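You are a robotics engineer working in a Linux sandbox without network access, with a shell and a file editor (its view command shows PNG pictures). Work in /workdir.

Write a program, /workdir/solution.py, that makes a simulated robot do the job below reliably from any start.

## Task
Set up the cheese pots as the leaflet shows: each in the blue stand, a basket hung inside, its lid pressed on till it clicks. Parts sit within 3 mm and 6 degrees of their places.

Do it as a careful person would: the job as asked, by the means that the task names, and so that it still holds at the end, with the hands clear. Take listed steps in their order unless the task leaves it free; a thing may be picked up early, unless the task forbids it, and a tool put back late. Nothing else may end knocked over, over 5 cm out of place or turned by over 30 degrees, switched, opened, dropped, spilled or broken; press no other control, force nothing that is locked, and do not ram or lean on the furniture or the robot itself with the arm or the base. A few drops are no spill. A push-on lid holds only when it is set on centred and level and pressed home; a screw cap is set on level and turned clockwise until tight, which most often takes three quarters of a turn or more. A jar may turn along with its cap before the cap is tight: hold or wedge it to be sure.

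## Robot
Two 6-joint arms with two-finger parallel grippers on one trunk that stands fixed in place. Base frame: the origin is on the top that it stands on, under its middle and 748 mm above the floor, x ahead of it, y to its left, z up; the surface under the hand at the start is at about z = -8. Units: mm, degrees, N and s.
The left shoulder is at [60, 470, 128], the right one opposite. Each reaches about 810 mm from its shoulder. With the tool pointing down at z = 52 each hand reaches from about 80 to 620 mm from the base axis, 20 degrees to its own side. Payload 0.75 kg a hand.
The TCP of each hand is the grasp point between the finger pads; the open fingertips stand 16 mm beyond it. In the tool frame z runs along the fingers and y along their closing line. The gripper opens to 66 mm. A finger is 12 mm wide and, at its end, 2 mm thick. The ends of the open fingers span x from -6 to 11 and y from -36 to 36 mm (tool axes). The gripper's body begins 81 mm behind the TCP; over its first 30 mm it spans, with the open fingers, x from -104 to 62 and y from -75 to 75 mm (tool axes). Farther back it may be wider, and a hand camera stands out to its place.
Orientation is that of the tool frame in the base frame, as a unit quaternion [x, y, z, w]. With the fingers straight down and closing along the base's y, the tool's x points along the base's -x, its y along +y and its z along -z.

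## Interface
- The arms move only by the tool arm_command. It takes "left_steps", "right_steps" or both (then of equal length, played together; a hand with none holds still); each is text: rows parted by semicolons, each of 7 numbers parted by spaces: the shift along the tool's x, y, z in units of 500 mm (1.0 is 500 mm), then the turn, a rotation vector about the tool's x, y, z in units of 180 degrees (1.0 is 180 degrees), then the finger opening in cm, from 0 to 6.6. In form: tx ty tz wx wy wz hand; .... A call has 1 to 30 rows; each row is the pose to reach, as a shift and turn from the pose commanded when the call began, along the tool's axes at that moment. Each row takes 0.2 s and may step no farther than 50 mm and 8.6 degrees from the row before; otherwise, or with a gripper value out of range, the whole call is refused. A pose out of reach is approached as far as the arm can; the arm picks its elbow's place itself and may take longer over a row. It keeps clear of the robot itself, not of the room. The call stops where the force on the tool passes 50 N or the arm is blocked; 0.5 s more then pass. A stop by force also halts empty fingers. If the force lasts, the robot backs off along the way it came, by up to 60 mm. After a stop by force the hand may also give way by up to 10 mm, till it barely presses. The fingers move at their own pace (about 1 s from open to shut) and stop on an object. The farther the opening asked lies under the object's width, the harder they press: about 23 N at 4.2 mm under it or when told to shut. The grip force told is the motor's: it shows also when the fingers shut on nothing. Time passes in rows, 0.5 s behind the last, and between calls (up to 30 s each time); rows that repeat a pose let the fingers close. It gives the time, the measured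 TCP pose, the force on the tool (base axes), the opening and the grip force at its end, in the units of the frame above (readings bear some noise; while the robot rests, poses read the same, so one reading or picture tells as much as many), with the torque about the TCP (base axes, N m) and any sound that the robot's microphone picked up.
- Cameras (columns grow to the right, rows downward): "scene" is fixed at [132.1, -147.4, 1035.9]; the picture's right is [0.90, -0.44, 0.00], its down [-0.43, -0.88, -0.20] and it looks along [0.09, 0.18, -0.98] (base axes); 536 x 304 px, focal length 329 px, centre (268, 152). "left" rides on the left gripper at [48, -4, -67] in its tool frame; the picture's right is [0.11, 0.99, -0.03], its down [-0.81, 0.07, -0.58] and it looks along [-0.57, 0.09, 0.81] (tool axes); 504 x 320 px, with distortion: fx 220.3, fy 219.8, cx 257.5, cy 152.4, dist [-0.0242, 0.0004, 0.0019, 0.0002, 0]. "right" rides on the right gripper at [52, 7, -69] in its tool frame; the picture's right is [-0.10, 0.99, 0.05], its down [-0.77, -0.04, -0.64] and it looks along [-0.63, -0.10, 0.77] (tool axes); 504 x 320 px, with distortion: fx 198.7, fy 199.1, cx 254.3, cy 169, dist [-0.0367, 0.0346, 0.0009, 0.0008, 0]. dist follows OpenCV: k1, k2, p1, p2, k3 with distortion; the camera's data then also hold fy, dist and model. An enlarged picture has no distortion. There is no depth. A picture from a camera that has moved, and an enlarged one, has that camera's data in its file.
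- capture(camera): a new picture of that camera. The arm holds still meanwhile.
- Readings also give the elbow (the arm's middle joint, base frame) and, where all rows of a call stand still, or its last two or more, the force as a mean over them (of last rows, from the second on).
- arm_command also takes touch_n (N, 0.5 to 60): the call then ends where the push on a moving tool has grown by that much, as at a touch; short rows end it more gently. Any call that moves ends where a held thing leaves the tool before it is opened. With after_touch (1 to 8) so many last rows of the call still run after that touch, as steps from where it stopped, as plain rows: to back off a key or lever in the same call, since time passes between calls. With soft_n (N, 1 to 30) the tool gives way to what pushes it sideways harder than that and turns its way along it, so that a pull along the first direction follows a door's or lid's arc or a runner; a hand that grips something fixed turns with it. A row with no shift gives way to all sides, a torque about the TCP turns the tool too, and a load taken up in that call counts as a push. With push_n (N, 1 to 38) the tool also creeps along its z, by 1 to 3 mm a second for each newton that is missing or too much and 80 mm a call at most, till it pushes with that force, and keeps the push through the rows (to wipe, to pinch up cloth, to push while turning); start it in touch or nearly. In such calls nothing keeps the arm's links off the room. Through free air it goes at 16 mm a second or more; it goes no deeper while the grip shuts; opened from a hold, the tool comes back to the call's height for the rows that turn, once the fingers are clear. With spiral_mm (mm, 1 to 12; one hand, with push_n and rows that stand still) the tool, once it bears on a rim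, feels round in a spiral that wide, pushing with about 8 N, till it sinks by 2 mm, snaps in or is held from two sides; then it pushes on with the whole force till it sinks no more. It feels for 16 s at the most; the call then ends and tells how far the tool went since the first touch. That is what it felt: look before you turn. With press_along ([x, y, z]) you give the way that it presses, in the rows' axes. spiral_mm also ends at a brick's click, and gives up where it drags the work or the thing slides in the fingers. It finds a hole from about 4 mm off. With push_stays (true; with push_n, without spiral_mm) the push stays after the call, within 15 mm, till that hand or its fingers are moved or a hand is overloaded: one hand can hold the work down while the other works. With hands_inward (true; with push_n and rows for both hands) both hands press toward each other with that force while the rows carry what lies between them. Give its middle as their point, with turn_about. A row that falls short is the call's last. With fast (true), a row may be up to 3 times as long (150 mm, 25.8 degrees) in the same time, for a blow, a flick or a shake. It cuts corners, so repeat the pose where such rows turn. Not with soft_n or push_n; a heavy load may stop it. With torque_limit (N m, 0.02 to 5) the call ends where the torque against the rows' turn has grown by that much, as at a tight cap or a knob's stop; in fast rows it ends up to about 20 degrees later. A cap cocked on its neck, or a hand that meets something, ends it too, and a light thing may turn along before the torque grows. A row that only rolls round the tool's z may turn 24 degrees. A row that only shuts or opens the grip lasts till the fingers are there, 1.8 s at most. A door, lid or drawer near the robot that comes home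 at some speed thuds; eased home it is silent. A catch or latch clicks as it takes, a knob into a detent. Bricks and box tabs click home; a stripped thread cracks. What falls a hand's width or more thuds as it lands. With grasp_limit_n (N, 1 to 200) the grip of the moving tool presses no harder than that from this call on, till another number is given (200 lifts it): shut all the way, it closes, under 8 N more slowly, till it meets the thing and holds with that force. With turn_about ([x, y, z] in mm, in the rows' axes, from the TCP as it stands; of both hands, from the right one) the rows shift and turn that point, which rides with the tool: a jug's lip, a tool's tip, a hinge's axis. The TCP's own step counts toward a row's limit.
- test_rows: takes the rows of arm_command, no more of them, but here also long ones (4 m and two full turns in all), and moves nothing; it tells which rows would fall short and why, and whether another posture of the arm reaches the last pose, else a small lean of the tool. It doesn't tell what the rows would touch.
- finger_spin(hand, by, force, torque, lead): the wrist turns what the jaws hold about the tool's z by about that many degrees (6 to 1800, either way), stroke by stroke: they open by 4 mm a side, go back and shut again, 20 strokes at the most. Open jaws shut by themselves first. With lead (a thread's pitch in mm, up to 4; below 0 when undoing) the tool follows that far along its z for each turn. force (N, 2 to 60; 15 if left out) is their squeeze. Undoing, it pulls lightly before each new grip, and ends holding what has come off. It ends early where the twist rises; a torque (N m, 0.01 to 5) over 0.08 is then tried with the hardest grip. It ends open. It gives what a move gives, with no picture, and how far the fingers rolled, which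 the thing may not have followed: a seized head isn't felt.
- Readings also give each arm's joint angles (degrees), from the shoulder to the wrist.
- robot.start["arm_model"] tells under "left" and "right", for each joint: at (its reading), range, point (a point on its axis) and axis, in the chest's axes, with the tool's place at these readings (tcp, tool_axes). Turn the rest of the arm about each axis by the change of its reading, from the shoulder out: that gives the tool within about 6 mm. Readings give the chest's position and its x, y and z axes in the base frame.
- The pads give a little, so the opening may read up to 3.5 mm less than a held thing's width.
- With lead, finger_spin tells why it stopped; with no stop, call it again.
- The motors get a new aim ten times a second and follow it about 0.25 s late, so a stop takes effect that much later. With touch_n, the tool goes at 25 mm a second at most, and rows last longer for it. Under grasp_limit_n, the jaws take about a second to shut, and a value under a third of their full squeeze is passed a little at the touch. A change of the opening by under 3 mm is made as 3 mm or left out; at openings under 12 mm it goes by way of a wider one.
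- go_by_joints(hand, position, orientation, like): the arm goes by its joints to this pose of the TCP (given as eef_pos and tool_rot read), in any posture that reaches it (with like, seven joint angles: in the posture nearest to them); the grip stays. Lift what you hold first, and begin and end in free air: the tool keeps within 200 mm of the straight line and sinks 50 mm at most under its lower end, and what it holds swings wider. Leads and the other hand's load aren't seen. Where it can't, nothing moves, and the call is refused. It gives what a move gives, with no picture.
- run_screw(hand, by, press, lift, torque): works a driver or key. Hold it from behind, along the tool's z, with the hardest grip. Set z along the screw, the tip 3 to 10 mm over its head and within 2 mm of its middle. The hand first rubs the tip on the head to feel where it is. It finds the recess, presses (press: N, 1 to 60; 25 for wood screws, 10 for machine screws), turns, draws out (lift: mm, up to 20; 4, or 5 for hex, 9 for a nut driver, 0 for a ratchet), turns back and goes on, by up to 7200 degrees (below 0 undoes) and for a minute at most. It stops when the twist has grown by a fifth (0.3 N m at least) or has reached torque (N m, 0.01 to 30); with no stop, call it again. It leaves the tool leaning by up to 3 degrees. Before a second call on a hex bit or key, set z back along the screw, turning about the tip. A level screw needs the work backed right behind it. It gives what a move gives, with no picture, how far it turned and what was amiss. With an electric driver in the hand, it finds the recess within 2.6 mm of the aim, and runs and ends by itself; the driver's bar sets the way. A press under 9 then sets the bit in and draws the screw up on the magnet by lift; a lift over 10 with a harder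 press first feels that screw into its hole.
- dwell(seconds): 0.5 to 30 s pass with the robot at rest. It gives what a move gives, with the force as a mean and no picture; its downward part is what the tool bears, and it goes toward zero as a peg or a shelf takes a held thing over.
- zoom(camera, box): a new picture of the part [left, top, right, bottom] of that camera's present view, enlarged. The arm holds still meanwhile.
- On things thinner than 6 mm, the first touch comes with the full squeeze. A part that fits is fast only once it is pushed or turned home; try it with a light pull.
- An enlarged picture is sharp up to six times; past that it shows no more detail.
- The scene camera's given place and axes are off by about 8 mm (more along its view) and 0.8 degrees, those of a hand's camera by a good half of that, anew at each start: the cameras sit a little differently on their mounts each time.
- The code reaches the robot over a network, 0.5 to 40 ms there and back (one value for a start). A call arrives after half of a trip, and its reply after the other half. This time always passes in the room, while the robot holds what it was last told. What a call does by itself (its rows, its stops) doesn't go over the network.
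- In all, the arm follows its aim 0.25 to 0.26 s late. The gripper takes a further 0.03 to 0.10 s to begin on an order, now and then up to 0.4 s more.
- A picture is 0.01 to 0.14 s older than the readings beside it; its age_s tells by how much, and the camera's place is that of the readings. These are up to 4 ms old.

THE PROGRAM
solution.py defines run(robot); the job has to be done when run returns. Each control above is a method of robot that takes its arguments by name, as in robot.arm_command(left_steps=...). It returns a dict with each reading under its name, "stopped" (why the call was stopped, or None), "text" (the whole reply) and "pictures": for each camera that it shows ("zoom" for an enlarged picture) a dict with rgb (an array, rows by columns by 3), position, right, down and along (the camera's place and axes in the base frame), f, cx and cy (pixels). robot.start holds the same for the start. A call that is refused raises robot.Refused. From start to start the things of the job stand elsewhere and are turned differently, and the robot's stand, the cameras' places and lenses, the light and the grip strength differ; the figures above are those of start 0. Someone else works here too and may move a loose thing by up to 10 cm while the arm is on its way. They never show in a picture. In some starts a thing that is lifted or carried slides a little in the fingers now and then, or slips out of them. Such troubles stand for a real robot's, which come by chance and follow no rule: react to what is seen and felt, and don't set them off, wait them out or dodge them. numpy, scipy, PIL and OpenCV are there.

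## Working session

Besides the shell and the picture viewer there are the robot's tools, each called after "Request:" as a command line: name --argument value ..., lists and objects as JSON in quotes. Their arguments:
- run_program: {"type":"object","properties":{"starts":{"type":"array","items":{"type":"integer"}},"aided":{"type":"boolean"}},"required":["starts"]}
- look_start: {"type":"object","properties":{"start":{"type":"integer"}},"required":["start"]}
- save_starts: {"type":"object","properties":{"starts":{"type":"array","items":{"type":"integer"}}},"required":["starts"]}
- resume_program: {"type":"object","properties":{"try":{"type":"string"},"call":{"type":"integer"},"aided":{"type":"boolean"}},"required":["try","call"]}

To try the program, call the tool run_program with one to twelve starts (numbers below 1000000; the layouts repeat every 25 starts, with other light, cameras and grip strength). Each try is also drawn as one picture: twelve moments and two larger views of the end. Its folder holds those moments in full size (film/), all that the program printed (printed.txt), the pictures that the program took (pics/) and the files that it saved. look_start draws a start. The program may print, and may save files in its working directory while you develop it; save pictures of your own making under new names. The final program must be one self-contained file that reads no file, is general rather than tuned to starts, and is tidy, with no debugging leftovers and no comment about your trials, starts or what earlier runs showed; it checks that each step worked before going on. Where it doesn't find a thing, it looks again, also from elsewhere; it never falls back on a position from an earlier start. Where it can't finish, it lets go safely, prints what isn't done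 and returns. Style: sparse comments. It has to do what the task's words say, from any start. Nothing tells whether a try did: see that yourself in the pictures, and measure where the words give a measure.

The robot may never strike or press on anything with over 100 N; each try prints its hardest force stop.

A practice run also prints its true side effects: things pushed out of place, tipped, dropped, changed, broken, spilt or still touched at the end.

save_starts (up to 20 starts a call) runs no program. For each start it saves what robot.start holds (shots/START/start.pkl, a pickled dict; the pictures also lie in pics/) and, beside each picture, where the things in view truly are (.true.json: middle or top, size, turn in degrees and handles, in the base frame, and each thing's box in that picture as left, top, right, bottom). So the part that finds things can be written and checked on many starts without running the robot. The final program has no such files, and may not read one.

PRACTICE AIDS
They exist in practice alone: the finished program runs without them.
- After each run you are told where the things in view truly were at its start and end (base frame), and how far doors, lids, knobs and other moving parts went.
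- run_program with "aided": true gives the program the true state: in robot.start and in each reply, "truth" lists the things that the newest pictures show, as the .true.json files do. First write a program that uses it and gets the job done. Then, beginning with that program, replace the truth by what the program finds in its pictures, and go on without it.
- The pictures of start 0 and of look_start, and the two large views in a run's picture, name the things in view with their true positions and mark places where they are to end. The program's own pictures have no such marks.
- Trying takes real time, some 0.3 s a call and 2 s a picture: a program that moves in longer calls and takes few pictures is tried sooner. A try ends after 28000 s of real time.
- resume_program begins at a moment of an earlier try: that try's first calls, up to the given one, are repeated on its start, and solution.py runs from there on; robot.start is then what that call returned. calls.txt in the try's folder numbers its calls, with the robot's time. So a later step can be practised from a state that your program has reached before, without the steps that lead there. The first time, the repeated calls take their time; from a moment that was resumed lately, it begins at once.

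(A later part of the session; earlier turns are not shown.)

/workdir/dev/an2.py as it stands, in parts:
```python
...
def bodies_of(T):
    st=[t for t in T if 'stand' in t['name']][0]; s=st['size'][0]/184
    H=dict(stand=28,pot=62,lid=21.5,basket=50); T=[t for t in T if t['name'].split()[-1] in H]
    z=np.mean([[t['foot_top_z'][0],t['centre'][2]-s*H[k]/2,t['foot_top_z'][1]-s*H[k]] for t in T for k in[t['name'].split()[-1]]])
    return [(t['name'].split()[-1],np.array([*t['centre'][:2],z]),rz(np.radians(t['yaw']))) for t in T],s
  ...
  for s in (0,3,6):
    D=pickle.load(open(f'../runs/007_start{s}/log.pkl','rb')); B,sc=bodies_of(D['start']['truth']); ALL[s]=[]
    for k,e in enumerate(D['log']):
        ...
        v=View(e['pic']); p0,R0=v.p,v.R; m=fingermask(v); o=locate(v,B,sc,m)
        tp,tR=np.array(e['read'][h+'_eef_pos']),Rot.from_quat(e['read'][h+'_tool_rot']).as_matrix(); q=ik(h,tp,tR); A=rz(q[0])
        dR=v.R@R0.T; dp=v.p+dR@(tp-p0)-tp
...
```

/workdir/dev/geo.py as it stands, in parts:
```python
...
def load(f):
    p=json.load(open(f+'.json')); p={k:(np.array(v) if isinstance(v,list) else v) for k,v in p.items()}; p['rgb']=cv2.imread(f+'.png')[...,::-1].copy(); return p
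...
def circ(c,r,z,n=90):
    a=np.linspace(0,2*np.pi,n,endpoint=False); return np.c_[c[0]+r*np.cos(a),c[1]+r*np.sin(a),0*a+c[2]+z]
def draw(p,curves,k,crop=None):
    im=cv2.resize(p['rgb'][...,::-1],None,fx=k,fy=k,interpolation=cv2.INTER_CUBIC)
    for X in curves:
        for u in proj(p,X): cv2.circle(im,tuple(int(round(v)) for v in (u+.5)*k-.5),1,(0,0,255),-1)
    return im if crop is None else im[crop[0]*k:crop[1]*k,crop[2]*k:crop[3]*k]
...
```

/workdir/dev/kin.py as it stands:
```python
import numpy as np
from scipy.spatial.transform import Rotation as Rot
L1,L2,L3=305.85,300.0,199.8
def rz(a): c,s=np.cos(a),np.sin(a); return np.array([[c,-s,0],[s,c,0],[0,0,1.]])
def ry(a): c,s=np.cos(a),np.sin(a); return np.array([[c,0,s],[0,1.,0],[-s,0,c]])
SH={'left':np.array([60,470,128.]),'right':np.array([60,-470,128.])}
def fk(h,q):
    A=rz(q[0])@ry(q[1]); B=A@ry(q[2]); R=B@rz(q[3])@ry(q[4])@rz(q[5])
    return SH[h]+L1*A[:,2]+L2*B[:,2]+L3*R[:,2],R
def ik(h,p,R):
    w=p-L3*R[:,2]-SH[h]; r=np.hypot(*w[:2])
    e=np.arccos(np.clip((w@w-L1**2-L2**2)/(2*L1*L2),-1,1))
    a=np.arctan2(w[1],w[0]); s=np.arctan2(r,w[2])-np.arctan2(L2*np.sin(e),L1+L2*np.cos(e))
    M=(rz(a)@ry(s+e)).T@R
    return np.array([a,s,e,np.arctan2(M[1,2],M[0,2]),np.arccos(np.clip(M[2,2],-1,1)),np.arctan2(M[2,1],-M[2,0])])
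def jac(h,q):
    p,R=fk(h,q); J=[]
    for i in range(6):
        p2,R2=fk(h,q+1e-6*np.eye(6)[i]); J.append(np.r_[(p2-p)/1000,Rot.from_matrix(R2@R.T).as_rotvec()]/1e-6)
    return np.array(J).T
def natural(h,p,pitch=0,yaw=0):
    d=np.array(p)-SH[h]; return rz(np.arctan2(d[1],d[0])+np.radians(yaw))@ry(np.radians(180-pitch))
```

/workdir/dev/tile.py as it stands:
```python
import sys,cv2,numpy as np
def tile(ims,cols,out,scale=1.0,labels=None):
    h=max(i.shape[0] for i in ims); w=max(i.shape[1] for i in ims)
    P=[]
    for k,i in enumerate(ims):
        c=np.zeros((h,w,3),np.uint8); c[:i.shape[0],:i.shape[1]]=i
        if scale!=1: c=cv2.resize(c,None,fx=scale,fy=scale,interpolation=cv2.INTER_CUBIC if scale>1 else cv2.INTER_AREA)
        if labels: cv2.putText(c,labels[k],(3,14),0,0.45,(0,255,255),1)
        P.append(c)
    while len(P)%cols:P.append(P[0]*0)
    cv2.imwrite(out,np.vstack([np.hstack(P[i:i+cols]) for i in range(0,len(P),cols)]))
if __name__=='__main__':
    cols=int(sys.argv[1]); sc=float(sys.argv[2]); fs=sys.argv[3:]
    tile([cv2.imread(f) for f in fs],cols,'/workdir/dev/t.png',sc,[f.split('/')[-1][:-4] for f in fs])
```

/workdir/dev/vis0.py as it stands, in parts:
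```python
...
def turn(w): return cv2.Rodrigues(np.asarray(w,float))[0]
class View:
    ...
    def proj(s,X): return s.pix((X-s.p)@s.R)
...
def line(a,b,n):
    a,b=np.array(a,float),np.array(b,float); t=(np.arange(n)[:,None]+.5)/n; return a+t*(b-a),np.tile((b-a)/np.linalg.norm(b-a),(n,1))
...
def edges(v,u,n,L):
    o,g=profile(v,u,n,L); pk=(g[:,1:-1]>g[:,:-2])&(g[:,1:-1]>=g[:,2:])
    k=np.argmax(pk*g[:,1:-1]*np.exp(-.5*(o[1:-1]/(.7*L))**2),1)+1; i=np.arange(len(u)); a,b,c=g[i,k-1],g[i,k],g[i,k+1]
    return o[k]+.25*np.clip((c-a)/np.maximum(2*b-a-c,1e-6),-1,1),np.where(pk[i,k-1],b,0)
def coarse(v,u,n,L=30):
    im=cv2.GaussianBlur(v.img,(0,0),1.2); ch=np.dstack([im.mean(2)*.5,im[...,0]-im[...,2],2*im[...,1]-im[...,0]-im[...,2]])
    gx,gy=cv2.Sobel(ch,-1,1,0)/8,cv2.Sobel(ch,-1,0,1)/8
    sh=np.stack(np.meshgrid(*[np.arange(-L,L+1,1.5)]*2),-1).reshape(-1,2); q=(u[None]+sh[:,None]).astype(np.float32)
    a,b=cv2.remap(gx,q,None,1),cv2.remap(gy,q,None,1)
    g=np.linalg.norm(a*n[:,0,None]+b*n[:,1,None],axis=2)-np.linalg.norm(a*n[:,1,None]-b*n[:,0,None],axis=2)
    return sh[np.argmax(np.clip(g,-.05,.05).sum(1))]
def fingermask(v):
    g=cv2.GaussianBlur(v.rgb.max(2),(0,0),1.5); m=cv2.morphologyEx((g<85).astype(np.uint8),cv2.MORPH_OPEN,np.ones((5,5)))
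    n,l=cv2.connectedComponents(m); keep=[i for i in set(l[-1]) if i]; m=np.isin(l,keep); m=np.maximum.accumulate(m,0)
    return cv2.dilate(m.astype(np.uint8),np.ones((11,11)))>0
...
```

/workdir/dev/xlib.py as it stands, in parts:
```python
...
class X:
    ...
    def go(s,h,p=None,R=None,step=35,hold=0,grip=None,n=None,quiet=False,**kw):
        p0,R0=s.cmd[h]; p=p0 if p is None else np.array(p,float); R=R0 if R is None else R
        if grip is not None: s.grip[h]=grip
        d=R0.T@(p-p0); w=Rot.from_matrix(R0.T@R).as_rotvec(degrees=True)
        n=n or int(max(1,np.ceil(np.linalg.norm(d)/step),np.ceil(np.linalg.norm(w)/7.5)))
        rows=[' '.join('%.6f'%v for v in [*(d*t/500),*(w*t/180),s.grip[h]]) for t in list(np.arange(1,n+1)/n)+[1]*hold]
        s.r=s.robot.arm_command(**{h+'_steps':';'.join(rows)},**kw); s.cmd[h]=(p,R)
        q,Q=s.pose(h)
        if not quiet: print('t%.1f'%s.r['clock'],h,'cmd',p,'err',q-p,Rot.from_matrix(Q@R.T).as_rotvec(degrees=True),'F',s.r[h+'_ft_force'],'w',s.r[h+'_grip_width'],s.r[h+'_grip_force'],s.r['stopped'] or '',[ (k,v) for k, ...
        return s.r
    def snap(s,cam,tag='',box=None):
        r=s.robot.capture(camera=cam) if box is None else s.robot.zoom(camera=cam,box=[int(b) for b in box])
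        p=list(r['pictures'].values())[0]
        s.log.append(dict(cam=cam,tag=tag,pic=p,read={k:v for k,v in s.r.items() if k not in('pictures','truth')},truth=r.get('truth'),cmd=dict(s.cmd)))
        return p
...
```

View /workdir/dev/t.png

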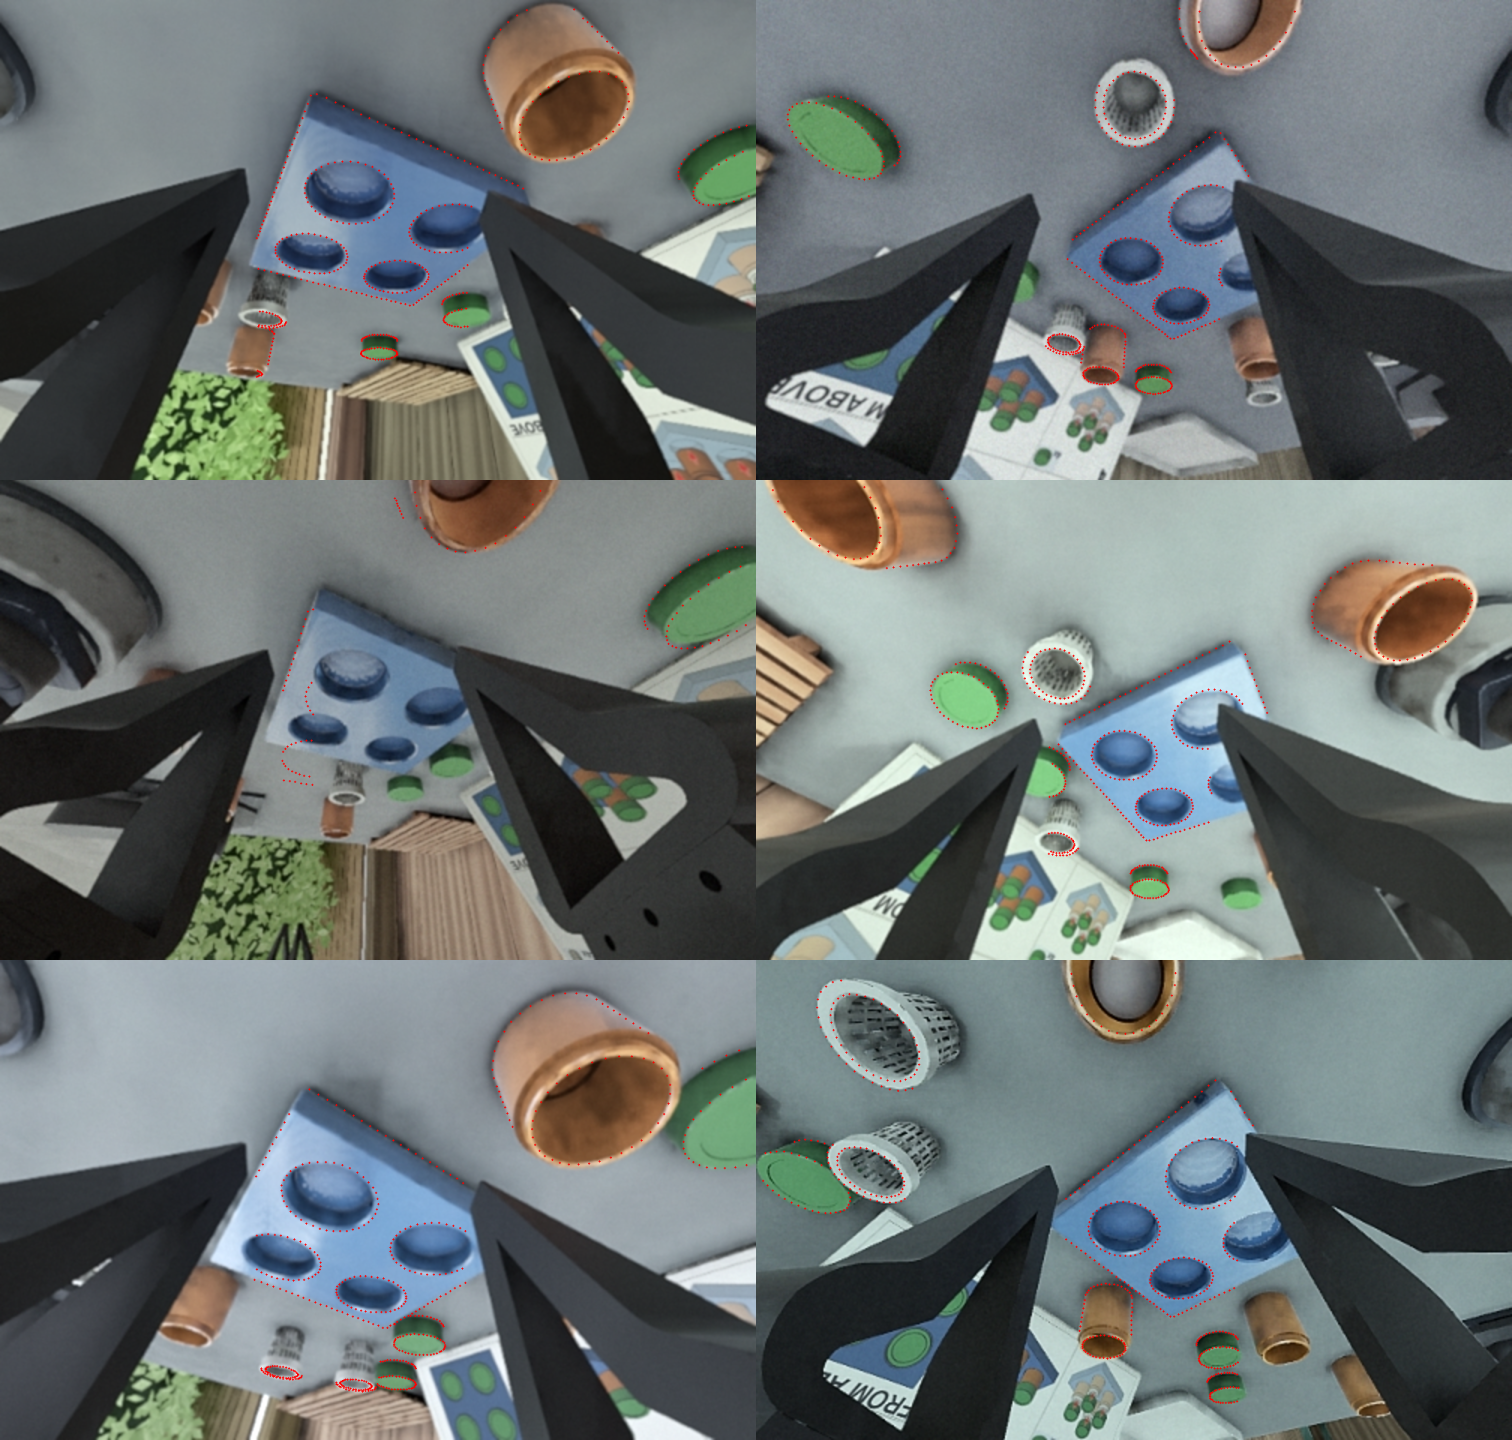

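```bash
cd /workdir/dev
cat > an3.py <<'E'
import pickle
from vis0 import *
from tile import tile
from scipy.optimize import least_squares
np.set_printoptions(precision=2,suppress=True,linewidth=200)
def toolview(pic,r,h):
    v=View(pic); tR=Rot.from_quat(r[h+'_tool_rot']).as_matrix(); v.p=(v.p-r[h+'_eef_pos'])@tR; v.R=tR.T@v.R; v.open=r[h+'_grip_width']; return v
D=pickle.load(open('../runs/006_start7/log.pkl','rb'))
Z=[toolview(e['pic'],e['read'],'left') for e in D['log'] if e['tag']=='fingz']
ZF=[toolview(e['pic'],e['read'],'left') for e in D['log'] if e['tag']=='fing']
def verts(g): return dict(A=np.array([g[0],g[1],g[2]]),B=np.array([g[3],g[4],g[5]]),A2=np.array([g[6],g[7],g[2]]),C=np.array([g[8],g[9],-15]),D=np.array([g[10],g[11],-15]))
def place(P,sg,o): return (P+[0,o/2,0])*[1,sg,1]
pts=[(0,-1,'A',115,80),(0,-1,'B',118,125),(0,1,'A',431,124),(0,1,'B',415,164),(2,-1,'A',202,92),(2,-1,'B',202,134),(2,1,'A',347,113),(2,1,'B',336,154)]
lns=[(0,-1,'A2','C',109,80),(0,-1,'A2','C',0,107),(0,-1,'B','D',36,318),(2,-1,'A2','C',196,92),(2,-1,'A2','C',0,151),(2,-1,'B','D',131,318),(0,1,'A2','C',436,125),(0,1,'A2','C',503,165),(2,1,'A2','C',352,114),(2,1,'A2','C',503,217),(0,1,'B','D',445,318),(2,1,'B','D',358,318)]
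def dl(a,b,u): t=(b-a)/np.linalg.norm(b-a); return (u-a)@[t[1],-t[0]]
def f(g):
    V=verts(g); r=[]
    for i,sg,k,*u in pts: r+=list(Z[i].proj(place(V[k],sg,Z[i].open))-u)
    for i,sg,a,b,*u in lns: r.append(dl(*[Z[i].proj(place(V[k],sg,Z[i].open)) for k in(a,b)],np.array(u)))
    return r
r=least_squares(f,[6,0,16,-6,0,16,6,2,15,10,-15,2]); g=r.x; print(verts(g),np.abs(r.fun).max())
Vs=[]
for s in range(25):
    d=pickle.load(open(f'../shots/{s}/start.pkl','rb'))
    for h in('left','right'): v=toolview(d['pictures'][h],d,h); v.id=len(Vs); Vs.append(v)
for v in Z[:3]+ZF[:3]: v.id=14; Vs.append(v)
off=np.zeros((50,3)); SEG=(('A','B',6),('A2','C',16),('B','D',16))
def samp(v,g,o):
    V=verts(g); PT=[line(place(V[a],sg,v.open),place(V[b],sg,v.open),n) for sg in(-1,1) for a,b,n in SEG]
    P,T=[np.vstack(a) for a in zip(*PT)]; u=v.proj(P-o); t=v.proj(P+.1*T-o)-u; t/=np.linalg.norm(t,axis=1)[:,None]; return u,np.c_[t[:,1],-t[:,0]]
for v in Vs[:50]:
    u,n=samp(v,g,off[v.id]); d=coarse(v,u,n,24); off[v.id]=-v.R[:,:2]@(d/v.f*80)
for L in (10,8,5,3,3,2):
    T=[]
    for v in Vs:
        u,n=samp(v,g,off[v.id]); o,gr=edges(v,u,n,L); T.append((u+o[:,None]*n,np.clip(gr/.2,0,1)))
    def res(v,t,g,o): u,n=samp(v,g,o); return np.sum((u-t[0])*n,1)*t[1]
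    for it in range(3):
        H=np.diag(np.r_[np.full(12,1e5 if L>5 else 1e-3),np.full(150,.02)]); b=np.r_[np.zeros(12),.02*off.ravel()]; rr=[]
        for v,t in zip(Vs,T):
            x=np.r_[g,off[v.id]]; F=lambda x:res(v,t,x[:12],x[12:]); r=F(x); J=np.array([(F(x+.01*e)-r)/.01 for e in np.eye(15)]).T; w=1/(1+(r/(L*(.25 if it else 1)))**2)
            ix=np.r_[:12,12+3*v.id+np.arange(3)]; H[np.ix_(ix,ix)]+=J.T@(J*w[:,None]); b[ix]+=J.T@(w*r); rr.append(np.median(np.abs(r)))
        d=-np.linalg.solve(H,b); g=g+d[:12]; off+=d[12:].reshape(-1,3)
print(verts(g)); print(np.array(rr)); print(off.mean(0),off.std(0),np.abs(off).max(0)); print(np.array([off[v.id]@v.R for v in Vs[:50]]).std(0))
ims=[]
for i in np.argsort(rr)[::-1][:6]:
    v=Vs[i]; im=v.rgb[...,::-1].copy()
    for u in samp(v,g,off[v.id])[0]: cv2.circle(im,tuple(int(round(a)) for a in u),1,(0,0,255),-1)
    ims.append(im)
tile(ims,3,'t.png')
acc=0
yy,xx=np.meshgrid(np.arange(-110,110,.25),np.arange(40,-150,-.25))
pickle.dump((off,g),open('fing.pkl','wb'))
E
time python3 an3.py
```

```text
{'A': array([ 6.62, -2.48,  9.99]), 'B': array([-0.64, -2.97,  7.04]), 'A2': array([5.05, 0.78, 9.99]), 'C': array([ 12.46,   7.72, -15.  ]), 'D': array([-20.06,   3.17, -15.  ])} 33.62272687792323
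{'A': array([11.77,  0.61, 17.35]), 'B': array([-3.41,  0.12, 16.18]), 'A2': array([ 6.02,  1.88, 17.35]), 'C': array([ 12.64,  15.89, -15.  ]), 'D': array([-14.57,   3.19, -15.  ])}
[0.18 0.13 0.32 0.15 0.14 0.07 0.21 0.48 0.12 0.17 0.24 0.13 0.12 0.09 0.59 0.22 0.14 0.09 0.08 0.08 0.35 0.45 0.08 0.08 0.09 0.16 0.19 0.09 0.08 0.1  0.5  0.35 0.15 0.09 0.33 0.24 0.12 0.24 0.13
 0.48 0.33 0.11 0.53 0.42 0.17 0.19 0.22 0.26 0.19 0.46 0.25 0.36 0.19 0.4  0.41 0.12]
[ 0.   -1.29 -0.  ] [3.48 3.63 4.72] [14.57 13.92 12.09]
[3.59 3.39 4.81]
real	0m4.499s
user	0m4.222s
sys	0m0.357s
```

View /workdir/dev/t.png

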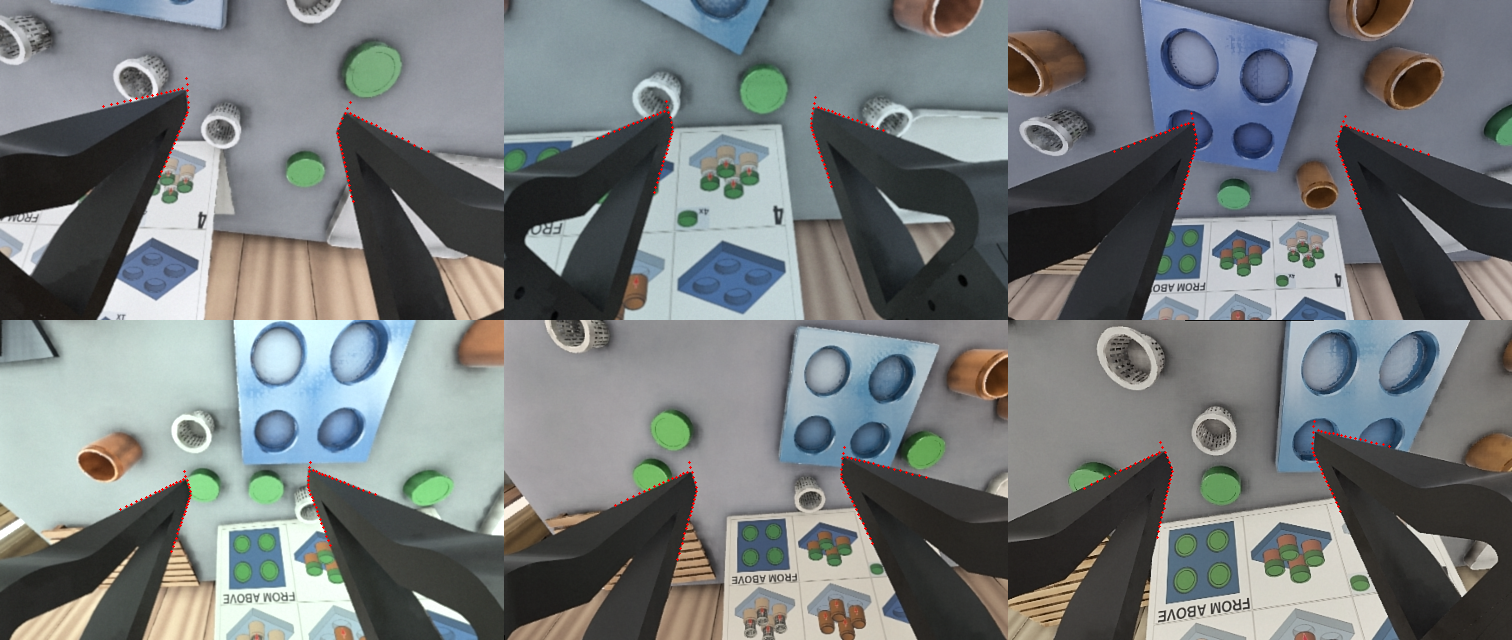

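```bash
cd /workdir/dev; cat > an4.py <<'E'
exec(open('an3.py').read().split("pts=[")[0])
Vs=[]
for s in range(25):
    d=pickle.load(open(f'../shots/{s}/start.pkl','rb'))
    for h in('left','right'): v=toolview(d['pictures'][h],d,h); v.id=len(Vs); Vs.append(v)
for v in Z[:3]+ZF[:3]: v.id=14; Vs.append(v)
off=np.c_[pickle.load(open('fing.pkl','rb'))[0],np.zeros((50,3))]
def verts(g): return dict(A=np.array([g[0],g[1],16]),B=np.array([g[2],g[1],16]),A2=np.array([g[0],g[1]+1.5,16]),C=np.array([g[3],g[4],-15]),D=np.array([g[5],g[6],-15]))
g=np.array([6,.2,-4,12.6,15.9,-14.6,3.2]); SEG=(('A','B',6),('A2','C',16),('B','D',16))
def pr(v,P,o): return v.pix((P-o[:3]-v.p)@turn(np.radians(o[3:]))@v.R)
def samp(v,g,o):
    V=verts(g); PT=[line(place(V[a],sg,v.open),place(V[b],sg,v.open),n) for sg in(-1,1) for a,b,n in SEG]
    P,T=[np.vstack(a) for a in zip(*PT)]; u=pr(v,P,o); t=pr(v,P+.1*T,o)-u; t/=np.linalg.norm(t,axis=1)[:,None]; return u,np.c_[t[:,1],-t[:,0]]
for L in (6,5,3,3,2):
    T=[]
    for v in Vs:
        u,n=samp(v,g,off[v.id]); o,gr=edges(v,u,n,L); T.append((u+o[:,None]*n,np.clip(gr/.2,0,1)))
    def res(v,t,g,o): u,n=samp(v,g,o); return np.sum((u-t[0])*n,1)*t[1]
    pw=np.tile([.02]*3+[1.]*3,50)
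    for it in range(3):
        H=np.diag(np.r_[np.full(7,1e-3),pw]); b=np.r_[np.zeros(7),pw*off.ravel()]; rr=[]
        for v,t in zip(Vs,T):
            x=np.r_[g,off[v.id]]; F=lambda x:res(v,t,x[:7],x[7:]); r=F(x); J=np.array([(F(x+.01*e)-r)/.01 for e in np.eye(13)]).T; w=1/(1+(r/(L*(.25 if it else 1)))**2)
            ix=np.r_[:7,7+6*v.id+np.arange(6)]; H[np.ix_(ix,ix)]+=J.T@(J*w[:,None]); b[ix]+=J.T@(w*r); rr.append(np.median(np.abs(r)))
        d=-np.linalg.solve(H,b); g=g+d[:7]; off+=d[7:].reshape(-1,6)
print(verts(g)); print(np.array(rr)); print(off[::2].mean(0),off[1::2].mean(0),off.std(0),np.abs(off).max(0)); print(np.sort(np.linalg.norm(off[:,:3],axis=1)))
ims=[]
for i in np.argsort(-np.linalg.norm(off[:,:3],axis=1))[:6]:
    v=Vs[i]; im=v.rgb[...,::-1].copy(); V=verts(g); print(i,off[i])
    for u in samp(v,g,off[v.id])[0]: cv2.circle(im,tuple(int(round(a)) for a in u),1,(0,0,255),-1)
    K=V['A2']+(V['C']-V['A2'])*1.3; print(K,V['B']+(V['D']-V['B'])*2.6) if not ims else 0
    for sg in(-1,1):
        P=np.vstack([line(a,b,12)[0] for a,b in ((V['C'],K),(K,K+[0,60,0]),(V['D'],V['B']+(V['D']-V['B'])*2.6))])
        for u in pr(v,place(P,sg,v.open),off[i]): cv2.circle(im,tuple(int(round(a)) for a in u),1,(0,255,255),-1)
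    ims.append(im)
tile(ims,3,'t.png')
E
time python3 an4.py
```

```text
{'A': array([ 6.54,  0.1 , 16.  ]), 'B': array([-3.43,  0.1 , 16.  ]), 'A2': array([ 6.54,  1.6 , 16.  ]), 'C': array([ 12.61,  15.77, -15.  ]), 'D': array([-14.3 ,   3.07, -15.  ])}
[0.08 0.12 0.07 0.07 0.06 0.06 0.06 0.12 0.21 0.12 0.12 0.07 0.06 0.08 0.77 0.1  0.15 0.15 0.06 0.05 0.06 0.07 0.06 0.06 0.11 0.25 0.1  0.07 0.05 0.06 0.06 0.07 0.06 0.07 0.08 0.09 0.07 0.08 0.07
 0.05 0.06 0.07 0.1  0.1  0.06 0.08 0.13 0.11 0.1  0.06 0.17 0.2  0.23 0.1  0.15 0.17]
[-1.77 -1.64  1.06 -0.06  0.   -0.05] [ 1.77 -0.85 -1.24  0.16 -0.02  0.03] [3.66 3.41 4.78 0.28 0.21 0.34] [15.7  14.05 12.1   0.77  0.61  0.93]
[ 1.05  1.74  2.09  2.31  2.35  2.36  2.5   2.66  3.    3.06  3.25  3.53  4.03  4.2   4.21  4.27  4.31  4.41  4.46  4.62  4.82  4.93  4.97  5.54  5.91  5.96  6.    6.14  6.31  6.36  6.66  6.68  6.72
  6.85  7.    7.13  7.33  7.34  7.43  7.78  8.21  8.3   8.82  9.22  9.74 10.39 11.77 12.34 12.53 21.46]
25 [15.7  14.05 -4.08  0.25 -0.18 -0.52]
[ 14.44  20.02 -24.3 ] [-31.7    7.81 -64.6 ]
21 [ -3.02   1.26 -12.1    0.21  -0.02  -0.39]
17 [ -3.22  -1.86 -11.77   0.18   0.44  -0.66]
23 [  5.61   0.37 -10.34   0.11   0.14  -0.  ]
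44 [-8.18  1.73  6.17 -0.57 -0.11  0.35]
34 [-4.25 -0.18  8.76 -0.15 -0.    0.24]
real	0m3.715s
user	0m3.324s
sys	0m0.361s
```

View /workdir/dev/t.png

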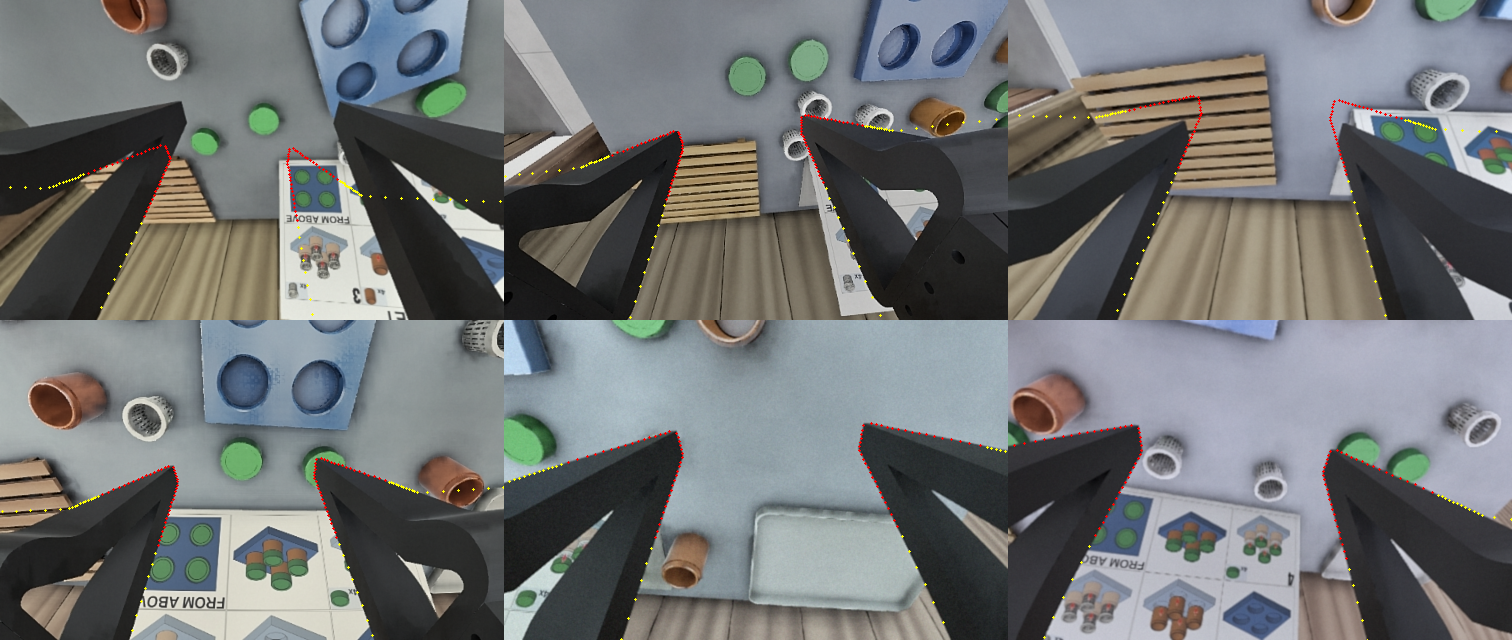

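```bash
cd /workdir/dev
cat > an5.py <<'E'
import pickle
import vis0
from vis0 import *
from an2 import bodies_of
from tile import tile
np.set_printoptions(precision=2,suppress=True,linewidth=200)
ALL=pickle.load(open('all.pkl','rb'))
rs=np.arange(15,36,.2); Z={'stand':np.arange(2,32,.2),'pot':np.arange(-4,66,.2),'lid':np.arange(-4,26,.2),'basket':np.arange(-4,54,.2)}
acc={(k,f):0 for k in Z for f in(0,1)}; cnt=dict(acc)
for s in ALL:
    D=pickle.load(open(f'../runs/007_start{s}/log.pkl','rb')); B,sc=bodies_of(D['start']['truth']); W={'left':[],'right':[]}; Mo={'left':[],'right':[]}
    for e in ALL[s]:
        Mo[e['h']].append(np.r_[(e['p0']-e['tp'])@e['tR'],Rot.from_matrix(e['tR'].T@e['R0']).as_rotvec(degrees=True)])
        if np.mean(np.abs(e['o']['r'])<.8)<.55 or len(e['o']['r'])<250: continue
        v=View(D['log'][e['k']]['pic']); v.p,v.R=e['p'],e['R']; m=fingermask(v)
        c=np.log(v.rgb[:130].reshape(-1,3)+5.); W[e['h']].append(np.r_[np.median(c[:,[0,2]]-c[:,[1]],0),np.median(c[:,1])])
        gx,gy=[cv2.Sobel(v.img,-1,a,1-a,ksize=1)*~m[...,None] for a in(1,0)]
        for kind,p,R in B:
            for c in ([p] if kind!='stand' else [p+sc*R@[a,b,0] for a in(-44,44) for b in(-44,44)]):
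                if np.linalg.norm(c-v.p)>260: continue
                az=np.arctan2(*(v.p-c)[1::-1])
                for a in np.radians(np.arange(7.5,360,15)):
                    d=np.array([np.cos(a+az),np.sin(a+az),0]); X=c+sc*(rs[None,:,None]*d+Z[kind][:,None,None]*[0,0,1])
                    u0=v.proj(X[-15,50]); 
                    if not(5<u0[0]<500 and 5<u0[1]<315) or m[int(u0[1]),int(u0[0])]: continue
                    t=v.proj(X[-15,50]+[-d[1],d[0],0])-u0; t/=np.linalg.norm(t); q=cv2.resize(v.proj(X[2::5,2::5]).astype(np.float32),X.shape[1::-1])
                    g=np.linalg.norm(cv2.remap(gx,q,None,1)*t[1]-cv2.remap(gy,q,None,1)*t[0],axis=2); f=int(np.cos(a)>0); acc[kind,f]=acc[kind,f]+g; cnt[kind,f]+=1
    for h in W: print(s,h,'chroma',np.mean(W[h],0),np.std(W[h],0),'mount sd',np.std(Mo[h],0))
ims=[]
for (k,f),a in acc.items():
    im=cv2.applyColorMap((a/a.max()*255).astype(np.uint8)[::-1],cv2.COLORMAP_TURBO); im=cv2.resize(im,None,fx=2,fy=2)
    for r in(20,25,30): im[::4,int((r-15)*10)]=255
    for z in range(0,70,10):
        if Z[k][0]<z<Z[k][-1]: y=int((Z[k][-1]-z)*10); im[y,::4]=255; cv2.putText(im,str(z),(0,y),0,.4,(255,255,255))
    ims.append(im); from scipy.ndimage import maximum_filter
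    print(k,'near' if f else 'far',cnt[k,f],[(float(round(rs[j],1)),float(round(Z[k][i],1)),round(float(a[i,j]/cnt[k,f]),2)) for i,j in zip(*np.nonzero((a==maximum_filter(a,13))&(a>.35*a.max())))])
tile(ims,8,'t.png',1,[k+str(f) for k,f in acc])
E
time python3 an5.py 2>&1 | grep -v -i warn
```

```text
0 left chroma [-0.07  0.03  4.91] [0.   0.01 0.05] mount sd [0.19 0.16 0.14 0.07 0.06 0.06]
0 right chroma [-0.06  0.06  4.94] [0.01 0.01 0.06] mount sd [0.14 0.18 0.15 0.05 0.06 0.04]
3 left chroma [-0.05 -0.    4.85] [0.01 0.01 0.05] mount sd [0.21 0.14 0.17 0.06 0.05 0.05]
3 right chroma [-0.09 -0.02  5.29] [0.01 0.   0.06] mount sd [0.16 0.18 0.15 0.03 0.06 0.04]
6 left chroma [-0.07  0.04  5.11] [0.01 0.   0.04] mount sd [0.19 0.14 0.14 0.09 0.07 0.04]
6 right chroma [-0.15  0.02  5.06] [0.01 0.   0.07] mount sd [0.22 0.18 0.17 0.05 0.06 0.05]
stand far 1032 [(27.8, 2.2, 0.3), (30.4, 7.0, 0.33), (27.2, 13.0, 0.36), (29.4, 26.4, 0.61)]
stand near 1184 [(29.6, 24.8, 0.44), (31.6, 28.8, 0.48)]
pot far 241 [(24.0, -0.6, 0.63), (22.0, 2.4, 0.66), (23.4, 4.2, 0.67), (21.4, 9.6, 0.64), (27.6, 47.2, 0.3), (26.6, 56.4, 0.43), (23.2, 61.2, 0.6), (25.4, 62.6, 0.4)]
pot near 274 [(22.6, -2.8, 0.29), (22.6, 1.2, 0.29), (29.2, 2.6, 0.42), (22.2, 5.4, 0.29), (22.0, 14.6, 0.32), (21.2, 26.2, 0.35), (20.0, 40.0, 0.38), (19.6, 46.4, 0.39), (24.4, 48.0, 0.33), (28.6, 53.6, 0.35), (19.6, 55.2, 0.44), (25.6, 60.0, 0.41), (23.0, 61.8, 0.73)]
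lid far 18 [(35.4, -0.6, 0.12), (35.6, -0.6, 0.12), (35.8, -0.6, 0.12), (34.8, 6.0, 0.14), (31.4, 6.8, 0.15), (31.8, 9.4, 0.15), (27.6, 15.0, 0.12), (24.0, 18.2, 0.15), (28.6, 22.4, 0.28), (22.2, 24.2, 0.17)]
lid near 17 [(19.8, -4.0, 0.2), (19.8, -3.8, 0.2), (19.8, -3.6, 0.2), (21.0, -1.6, 0.21), (29.4, -1.4, 0.38), (15.0, -1.0, 0.27), (15.2, -1.0, 0.27), (15.4, -1.0, 0.27), (16.2, 0.6, 0.27), (32.0, 3.2, 0.32), (22.8, 3.4, 0.24), (20.2, 5.8, 0.25), (28.2, 6.2, 0.2), (29.2, 19.4, 0.47)]
basket far 168 [(16.2, 17.8, 0.27), (27.4, 19.0, 0.22), (26.4, 21.2, 0.22), (15.0, 22.4, 0.25), (15.2, 22.4, 0.25), (15.4, 22.4, 0.25), (24.4, 24.4, 0.23), (15.0, 24.6, 0.24), (15.2, 24.6, 0.24), (15.4, 24.6, 0.24), (19.2, 26.0, 0.25), (17.8, 29.2, 0.24), (21.8, 29.2, 0.25), (16.0, 32.0, 0.23), (15.0, 37.0, 0.28), (15.2, 37.0, 0.28), (15.4, 37.0, 0.28), (27.2, 39.2, 0.24), (19.2, 39.6, 0.41), (18.8, 49.2, 0.41), (25.0, 50.2, 0.63)]
basket near 177 [(19.6, 1.4, 0.47), (20.6, 12.0, 0.33), (22.6, 23.6, 0.28), (24.0, 32.0, 0.29), (25.4, 40.0, 0.37), (19.0, 48.8, 0.76), (25.2, 49.6, 0.34)]
real	0m4.956s
user	0m4.915s
sys	0m0.209s
```

View /workdir/dev/t.png

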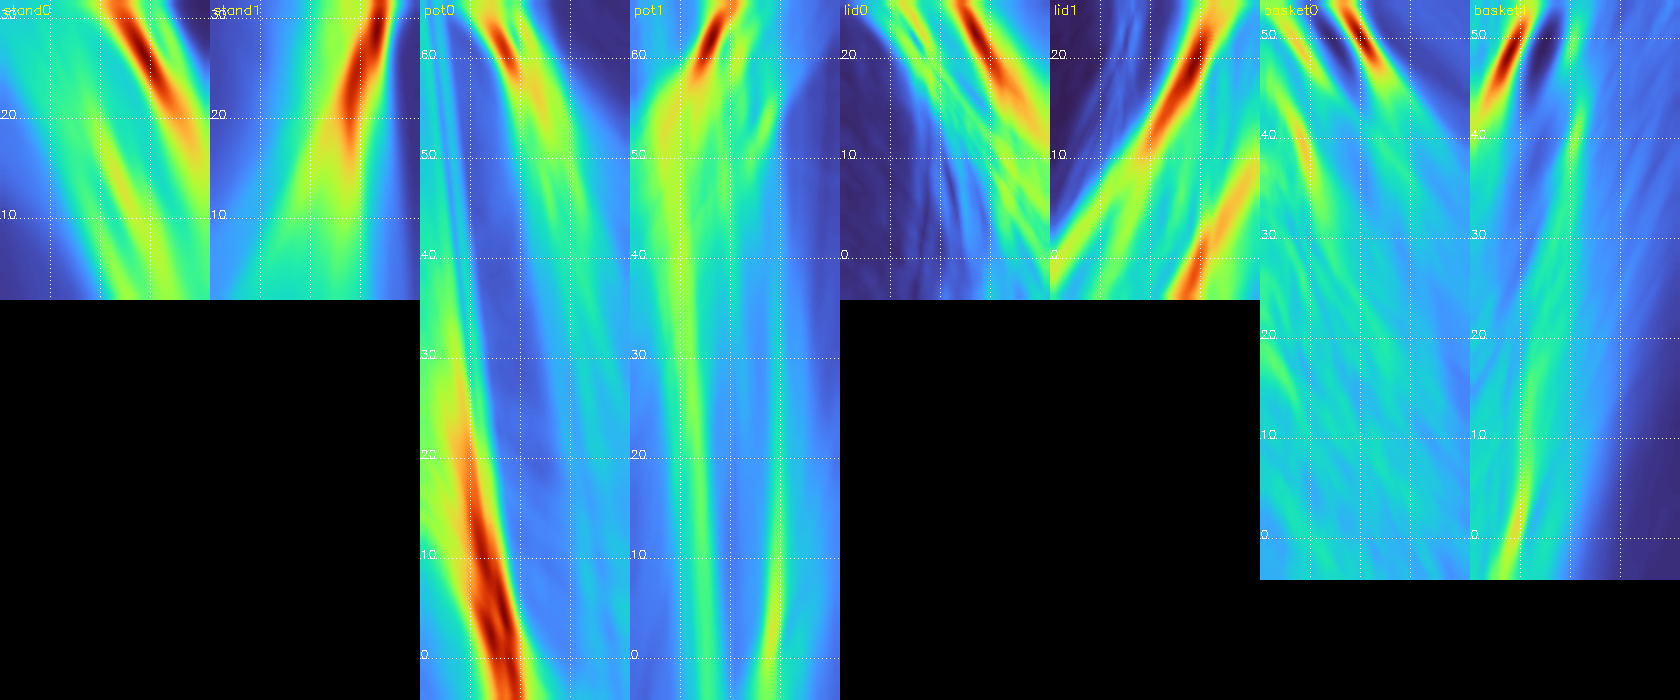

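```bash
cd /workdir/dev
cat > an6.py <<'E'
import pickle
from kin import *
from scipy.optimize import least_squares
np.set_printoptions(precision=2,suppress=True,linewidth=200)
def sag(h,q,a):
    R=fk(h,q)[1]; B=rz(q[0])@ry(q[1]+q[2]); t=np.cross(a[3]*R[:,2]+a[4]*R[:,0],[0,0,-1.])
    return np.array([0,a[0]*np.sin(q[1])+a[1]*np.sin(q[1]+q[2]),a[2]*np.sin(q[1]+q[2]),a[5]*t@B[:,2],t@(B@rz(q[3]))[:,1],0])
for s in (0,3,6):
    M=pickle.load(open(f'../runs/007_start{s}/M.pkl','rb')); st=pickle.load(open(f'../shots/{s}/start.pkl','rb'))
    for h in ('left','right'):
        pose=lambda r:(np.array(r[h+'_eef_pos']),Rot.from_quat(r[h+'_tool_rot']).as_matrix())
        p0,R0=pose(st); ER=np.diag([-1.,1,-1])@R0.T; L=[m for m in M if m['h']==h]; Q=[ik(h,*pose(m['r'])) for m in L]
        SG=[]
        for a,b in zip(L,L[1:]):
            (pa,Ra),(pb,Rb)=a['cmd'],b['cmd']; at=lambda t:np.degrees(ik(h,pb+t*(pa-pb),Rb@Rot.from_rotvec(t*Rot.from_matrix(Rb.T@Ra).as_rotvec()).as_matrix()))
            d1,d2=at(0)-at(.05),at(0)-at(.9); SG.append(np.sign(d1)*(d1*d2>0)*(abs(d1)>.055))
        def f(x):
            return np.array([(np.degrees(ik(h,p0+x[:3]+ER@(m['cmd'][0]-p0),ER@m['cmd'][1])-q)-x[3:9]*sg+sag(h,q,x[9:]))*abs(sg) for m,q,sg in zip(L[1:],Q[1:],SG)])
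        r=least_squares(lambda x:np.r_[f(x).ravel(),.1*(x[14]-3.5)],[0,0,8,.2,.5,.5,.1,.1,.2,.5,.5,.5,.5,0,3.5],loss='soft_l1',f_scale=.1)
        print(s,h,r.x[:3],'dead',r.x[3:9],'sag',r.x[9:],'rms',f(r.x).std(0))
E
python3 an6.py
cat > an7.py <<'E'
from geo import *
from tile import tile
ims=[]
for s in (4,8,9,14,7,12):
    p=load(f'../shots/{s}/pics/000_scene')
    C=[circ([0,0,0],55,0,30),circ([0,0,0],50,45,30),circ([0,0,0],30,100,16)]+[circ([0,0,0],1,z,1) for z in range(150,700,50)]+[circ([60,y,0],60,z,30) for y in(470,-470) for z in (0,80)]
    ims.append(draw(p,C,1))
tile(ims,3,'t.png')
E
python3 an7.py
```

```text
0 left [-0.48  2.46  8.72] dead [0.22 0.55 0.53 0.02 0.09 0.2 ] sag [ 0.72  0.74  0.43  0.48 -0.05  3.15] rms [0.14 0.14 0.13 0.12 0.12 0.19]
0 right [1.57 0.65 6.97] dead [0.25 0.47 0.4  0.06 0.1  0.3 ] sag [ 0.96  0.13  0.88  0.32 -0.01  3.53] rms [0.17 0.17 0.26 0.13 0.21 0.2 ]
3 left [ 0.28  2.74 10.03] dead [0.22 0.62 0.5  0.08 0.1  0.3 ] sag [ 0.82  0.64  0.51  0.38 -0.02  3.21] rms [0.14 0.13 0.17 0.09 0.14 0.16]
3 right [ 1.11 -0.99  7.6 ] dead [0.33 0.56 0.45 0.13 0.05 0.24] sag [ 0.83  0.8   0.31  1.2  -0.03  1.04] rms [0.15 0.13 0.16 0.11 0.12 0.25]
6 left [0.95 0.79 6.9 ] dead [0.14 0.63 0.43 0.07 0.11 0.24] sag [0.99 0.29 0.62 0.22 0.02 3.68] rms [0.15 0.19 0.32 0.12 0.2  0.17]
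6 right [-0.5  -2.    7.78] dead [0.3  0.57 0.51 0.07 0.17 0.21] sag [ 0.63  0.99  0.23 -0.04 -0.    3.5 ] rms [0.11 0.16 0.19 0.08 0.14 0.18]
```

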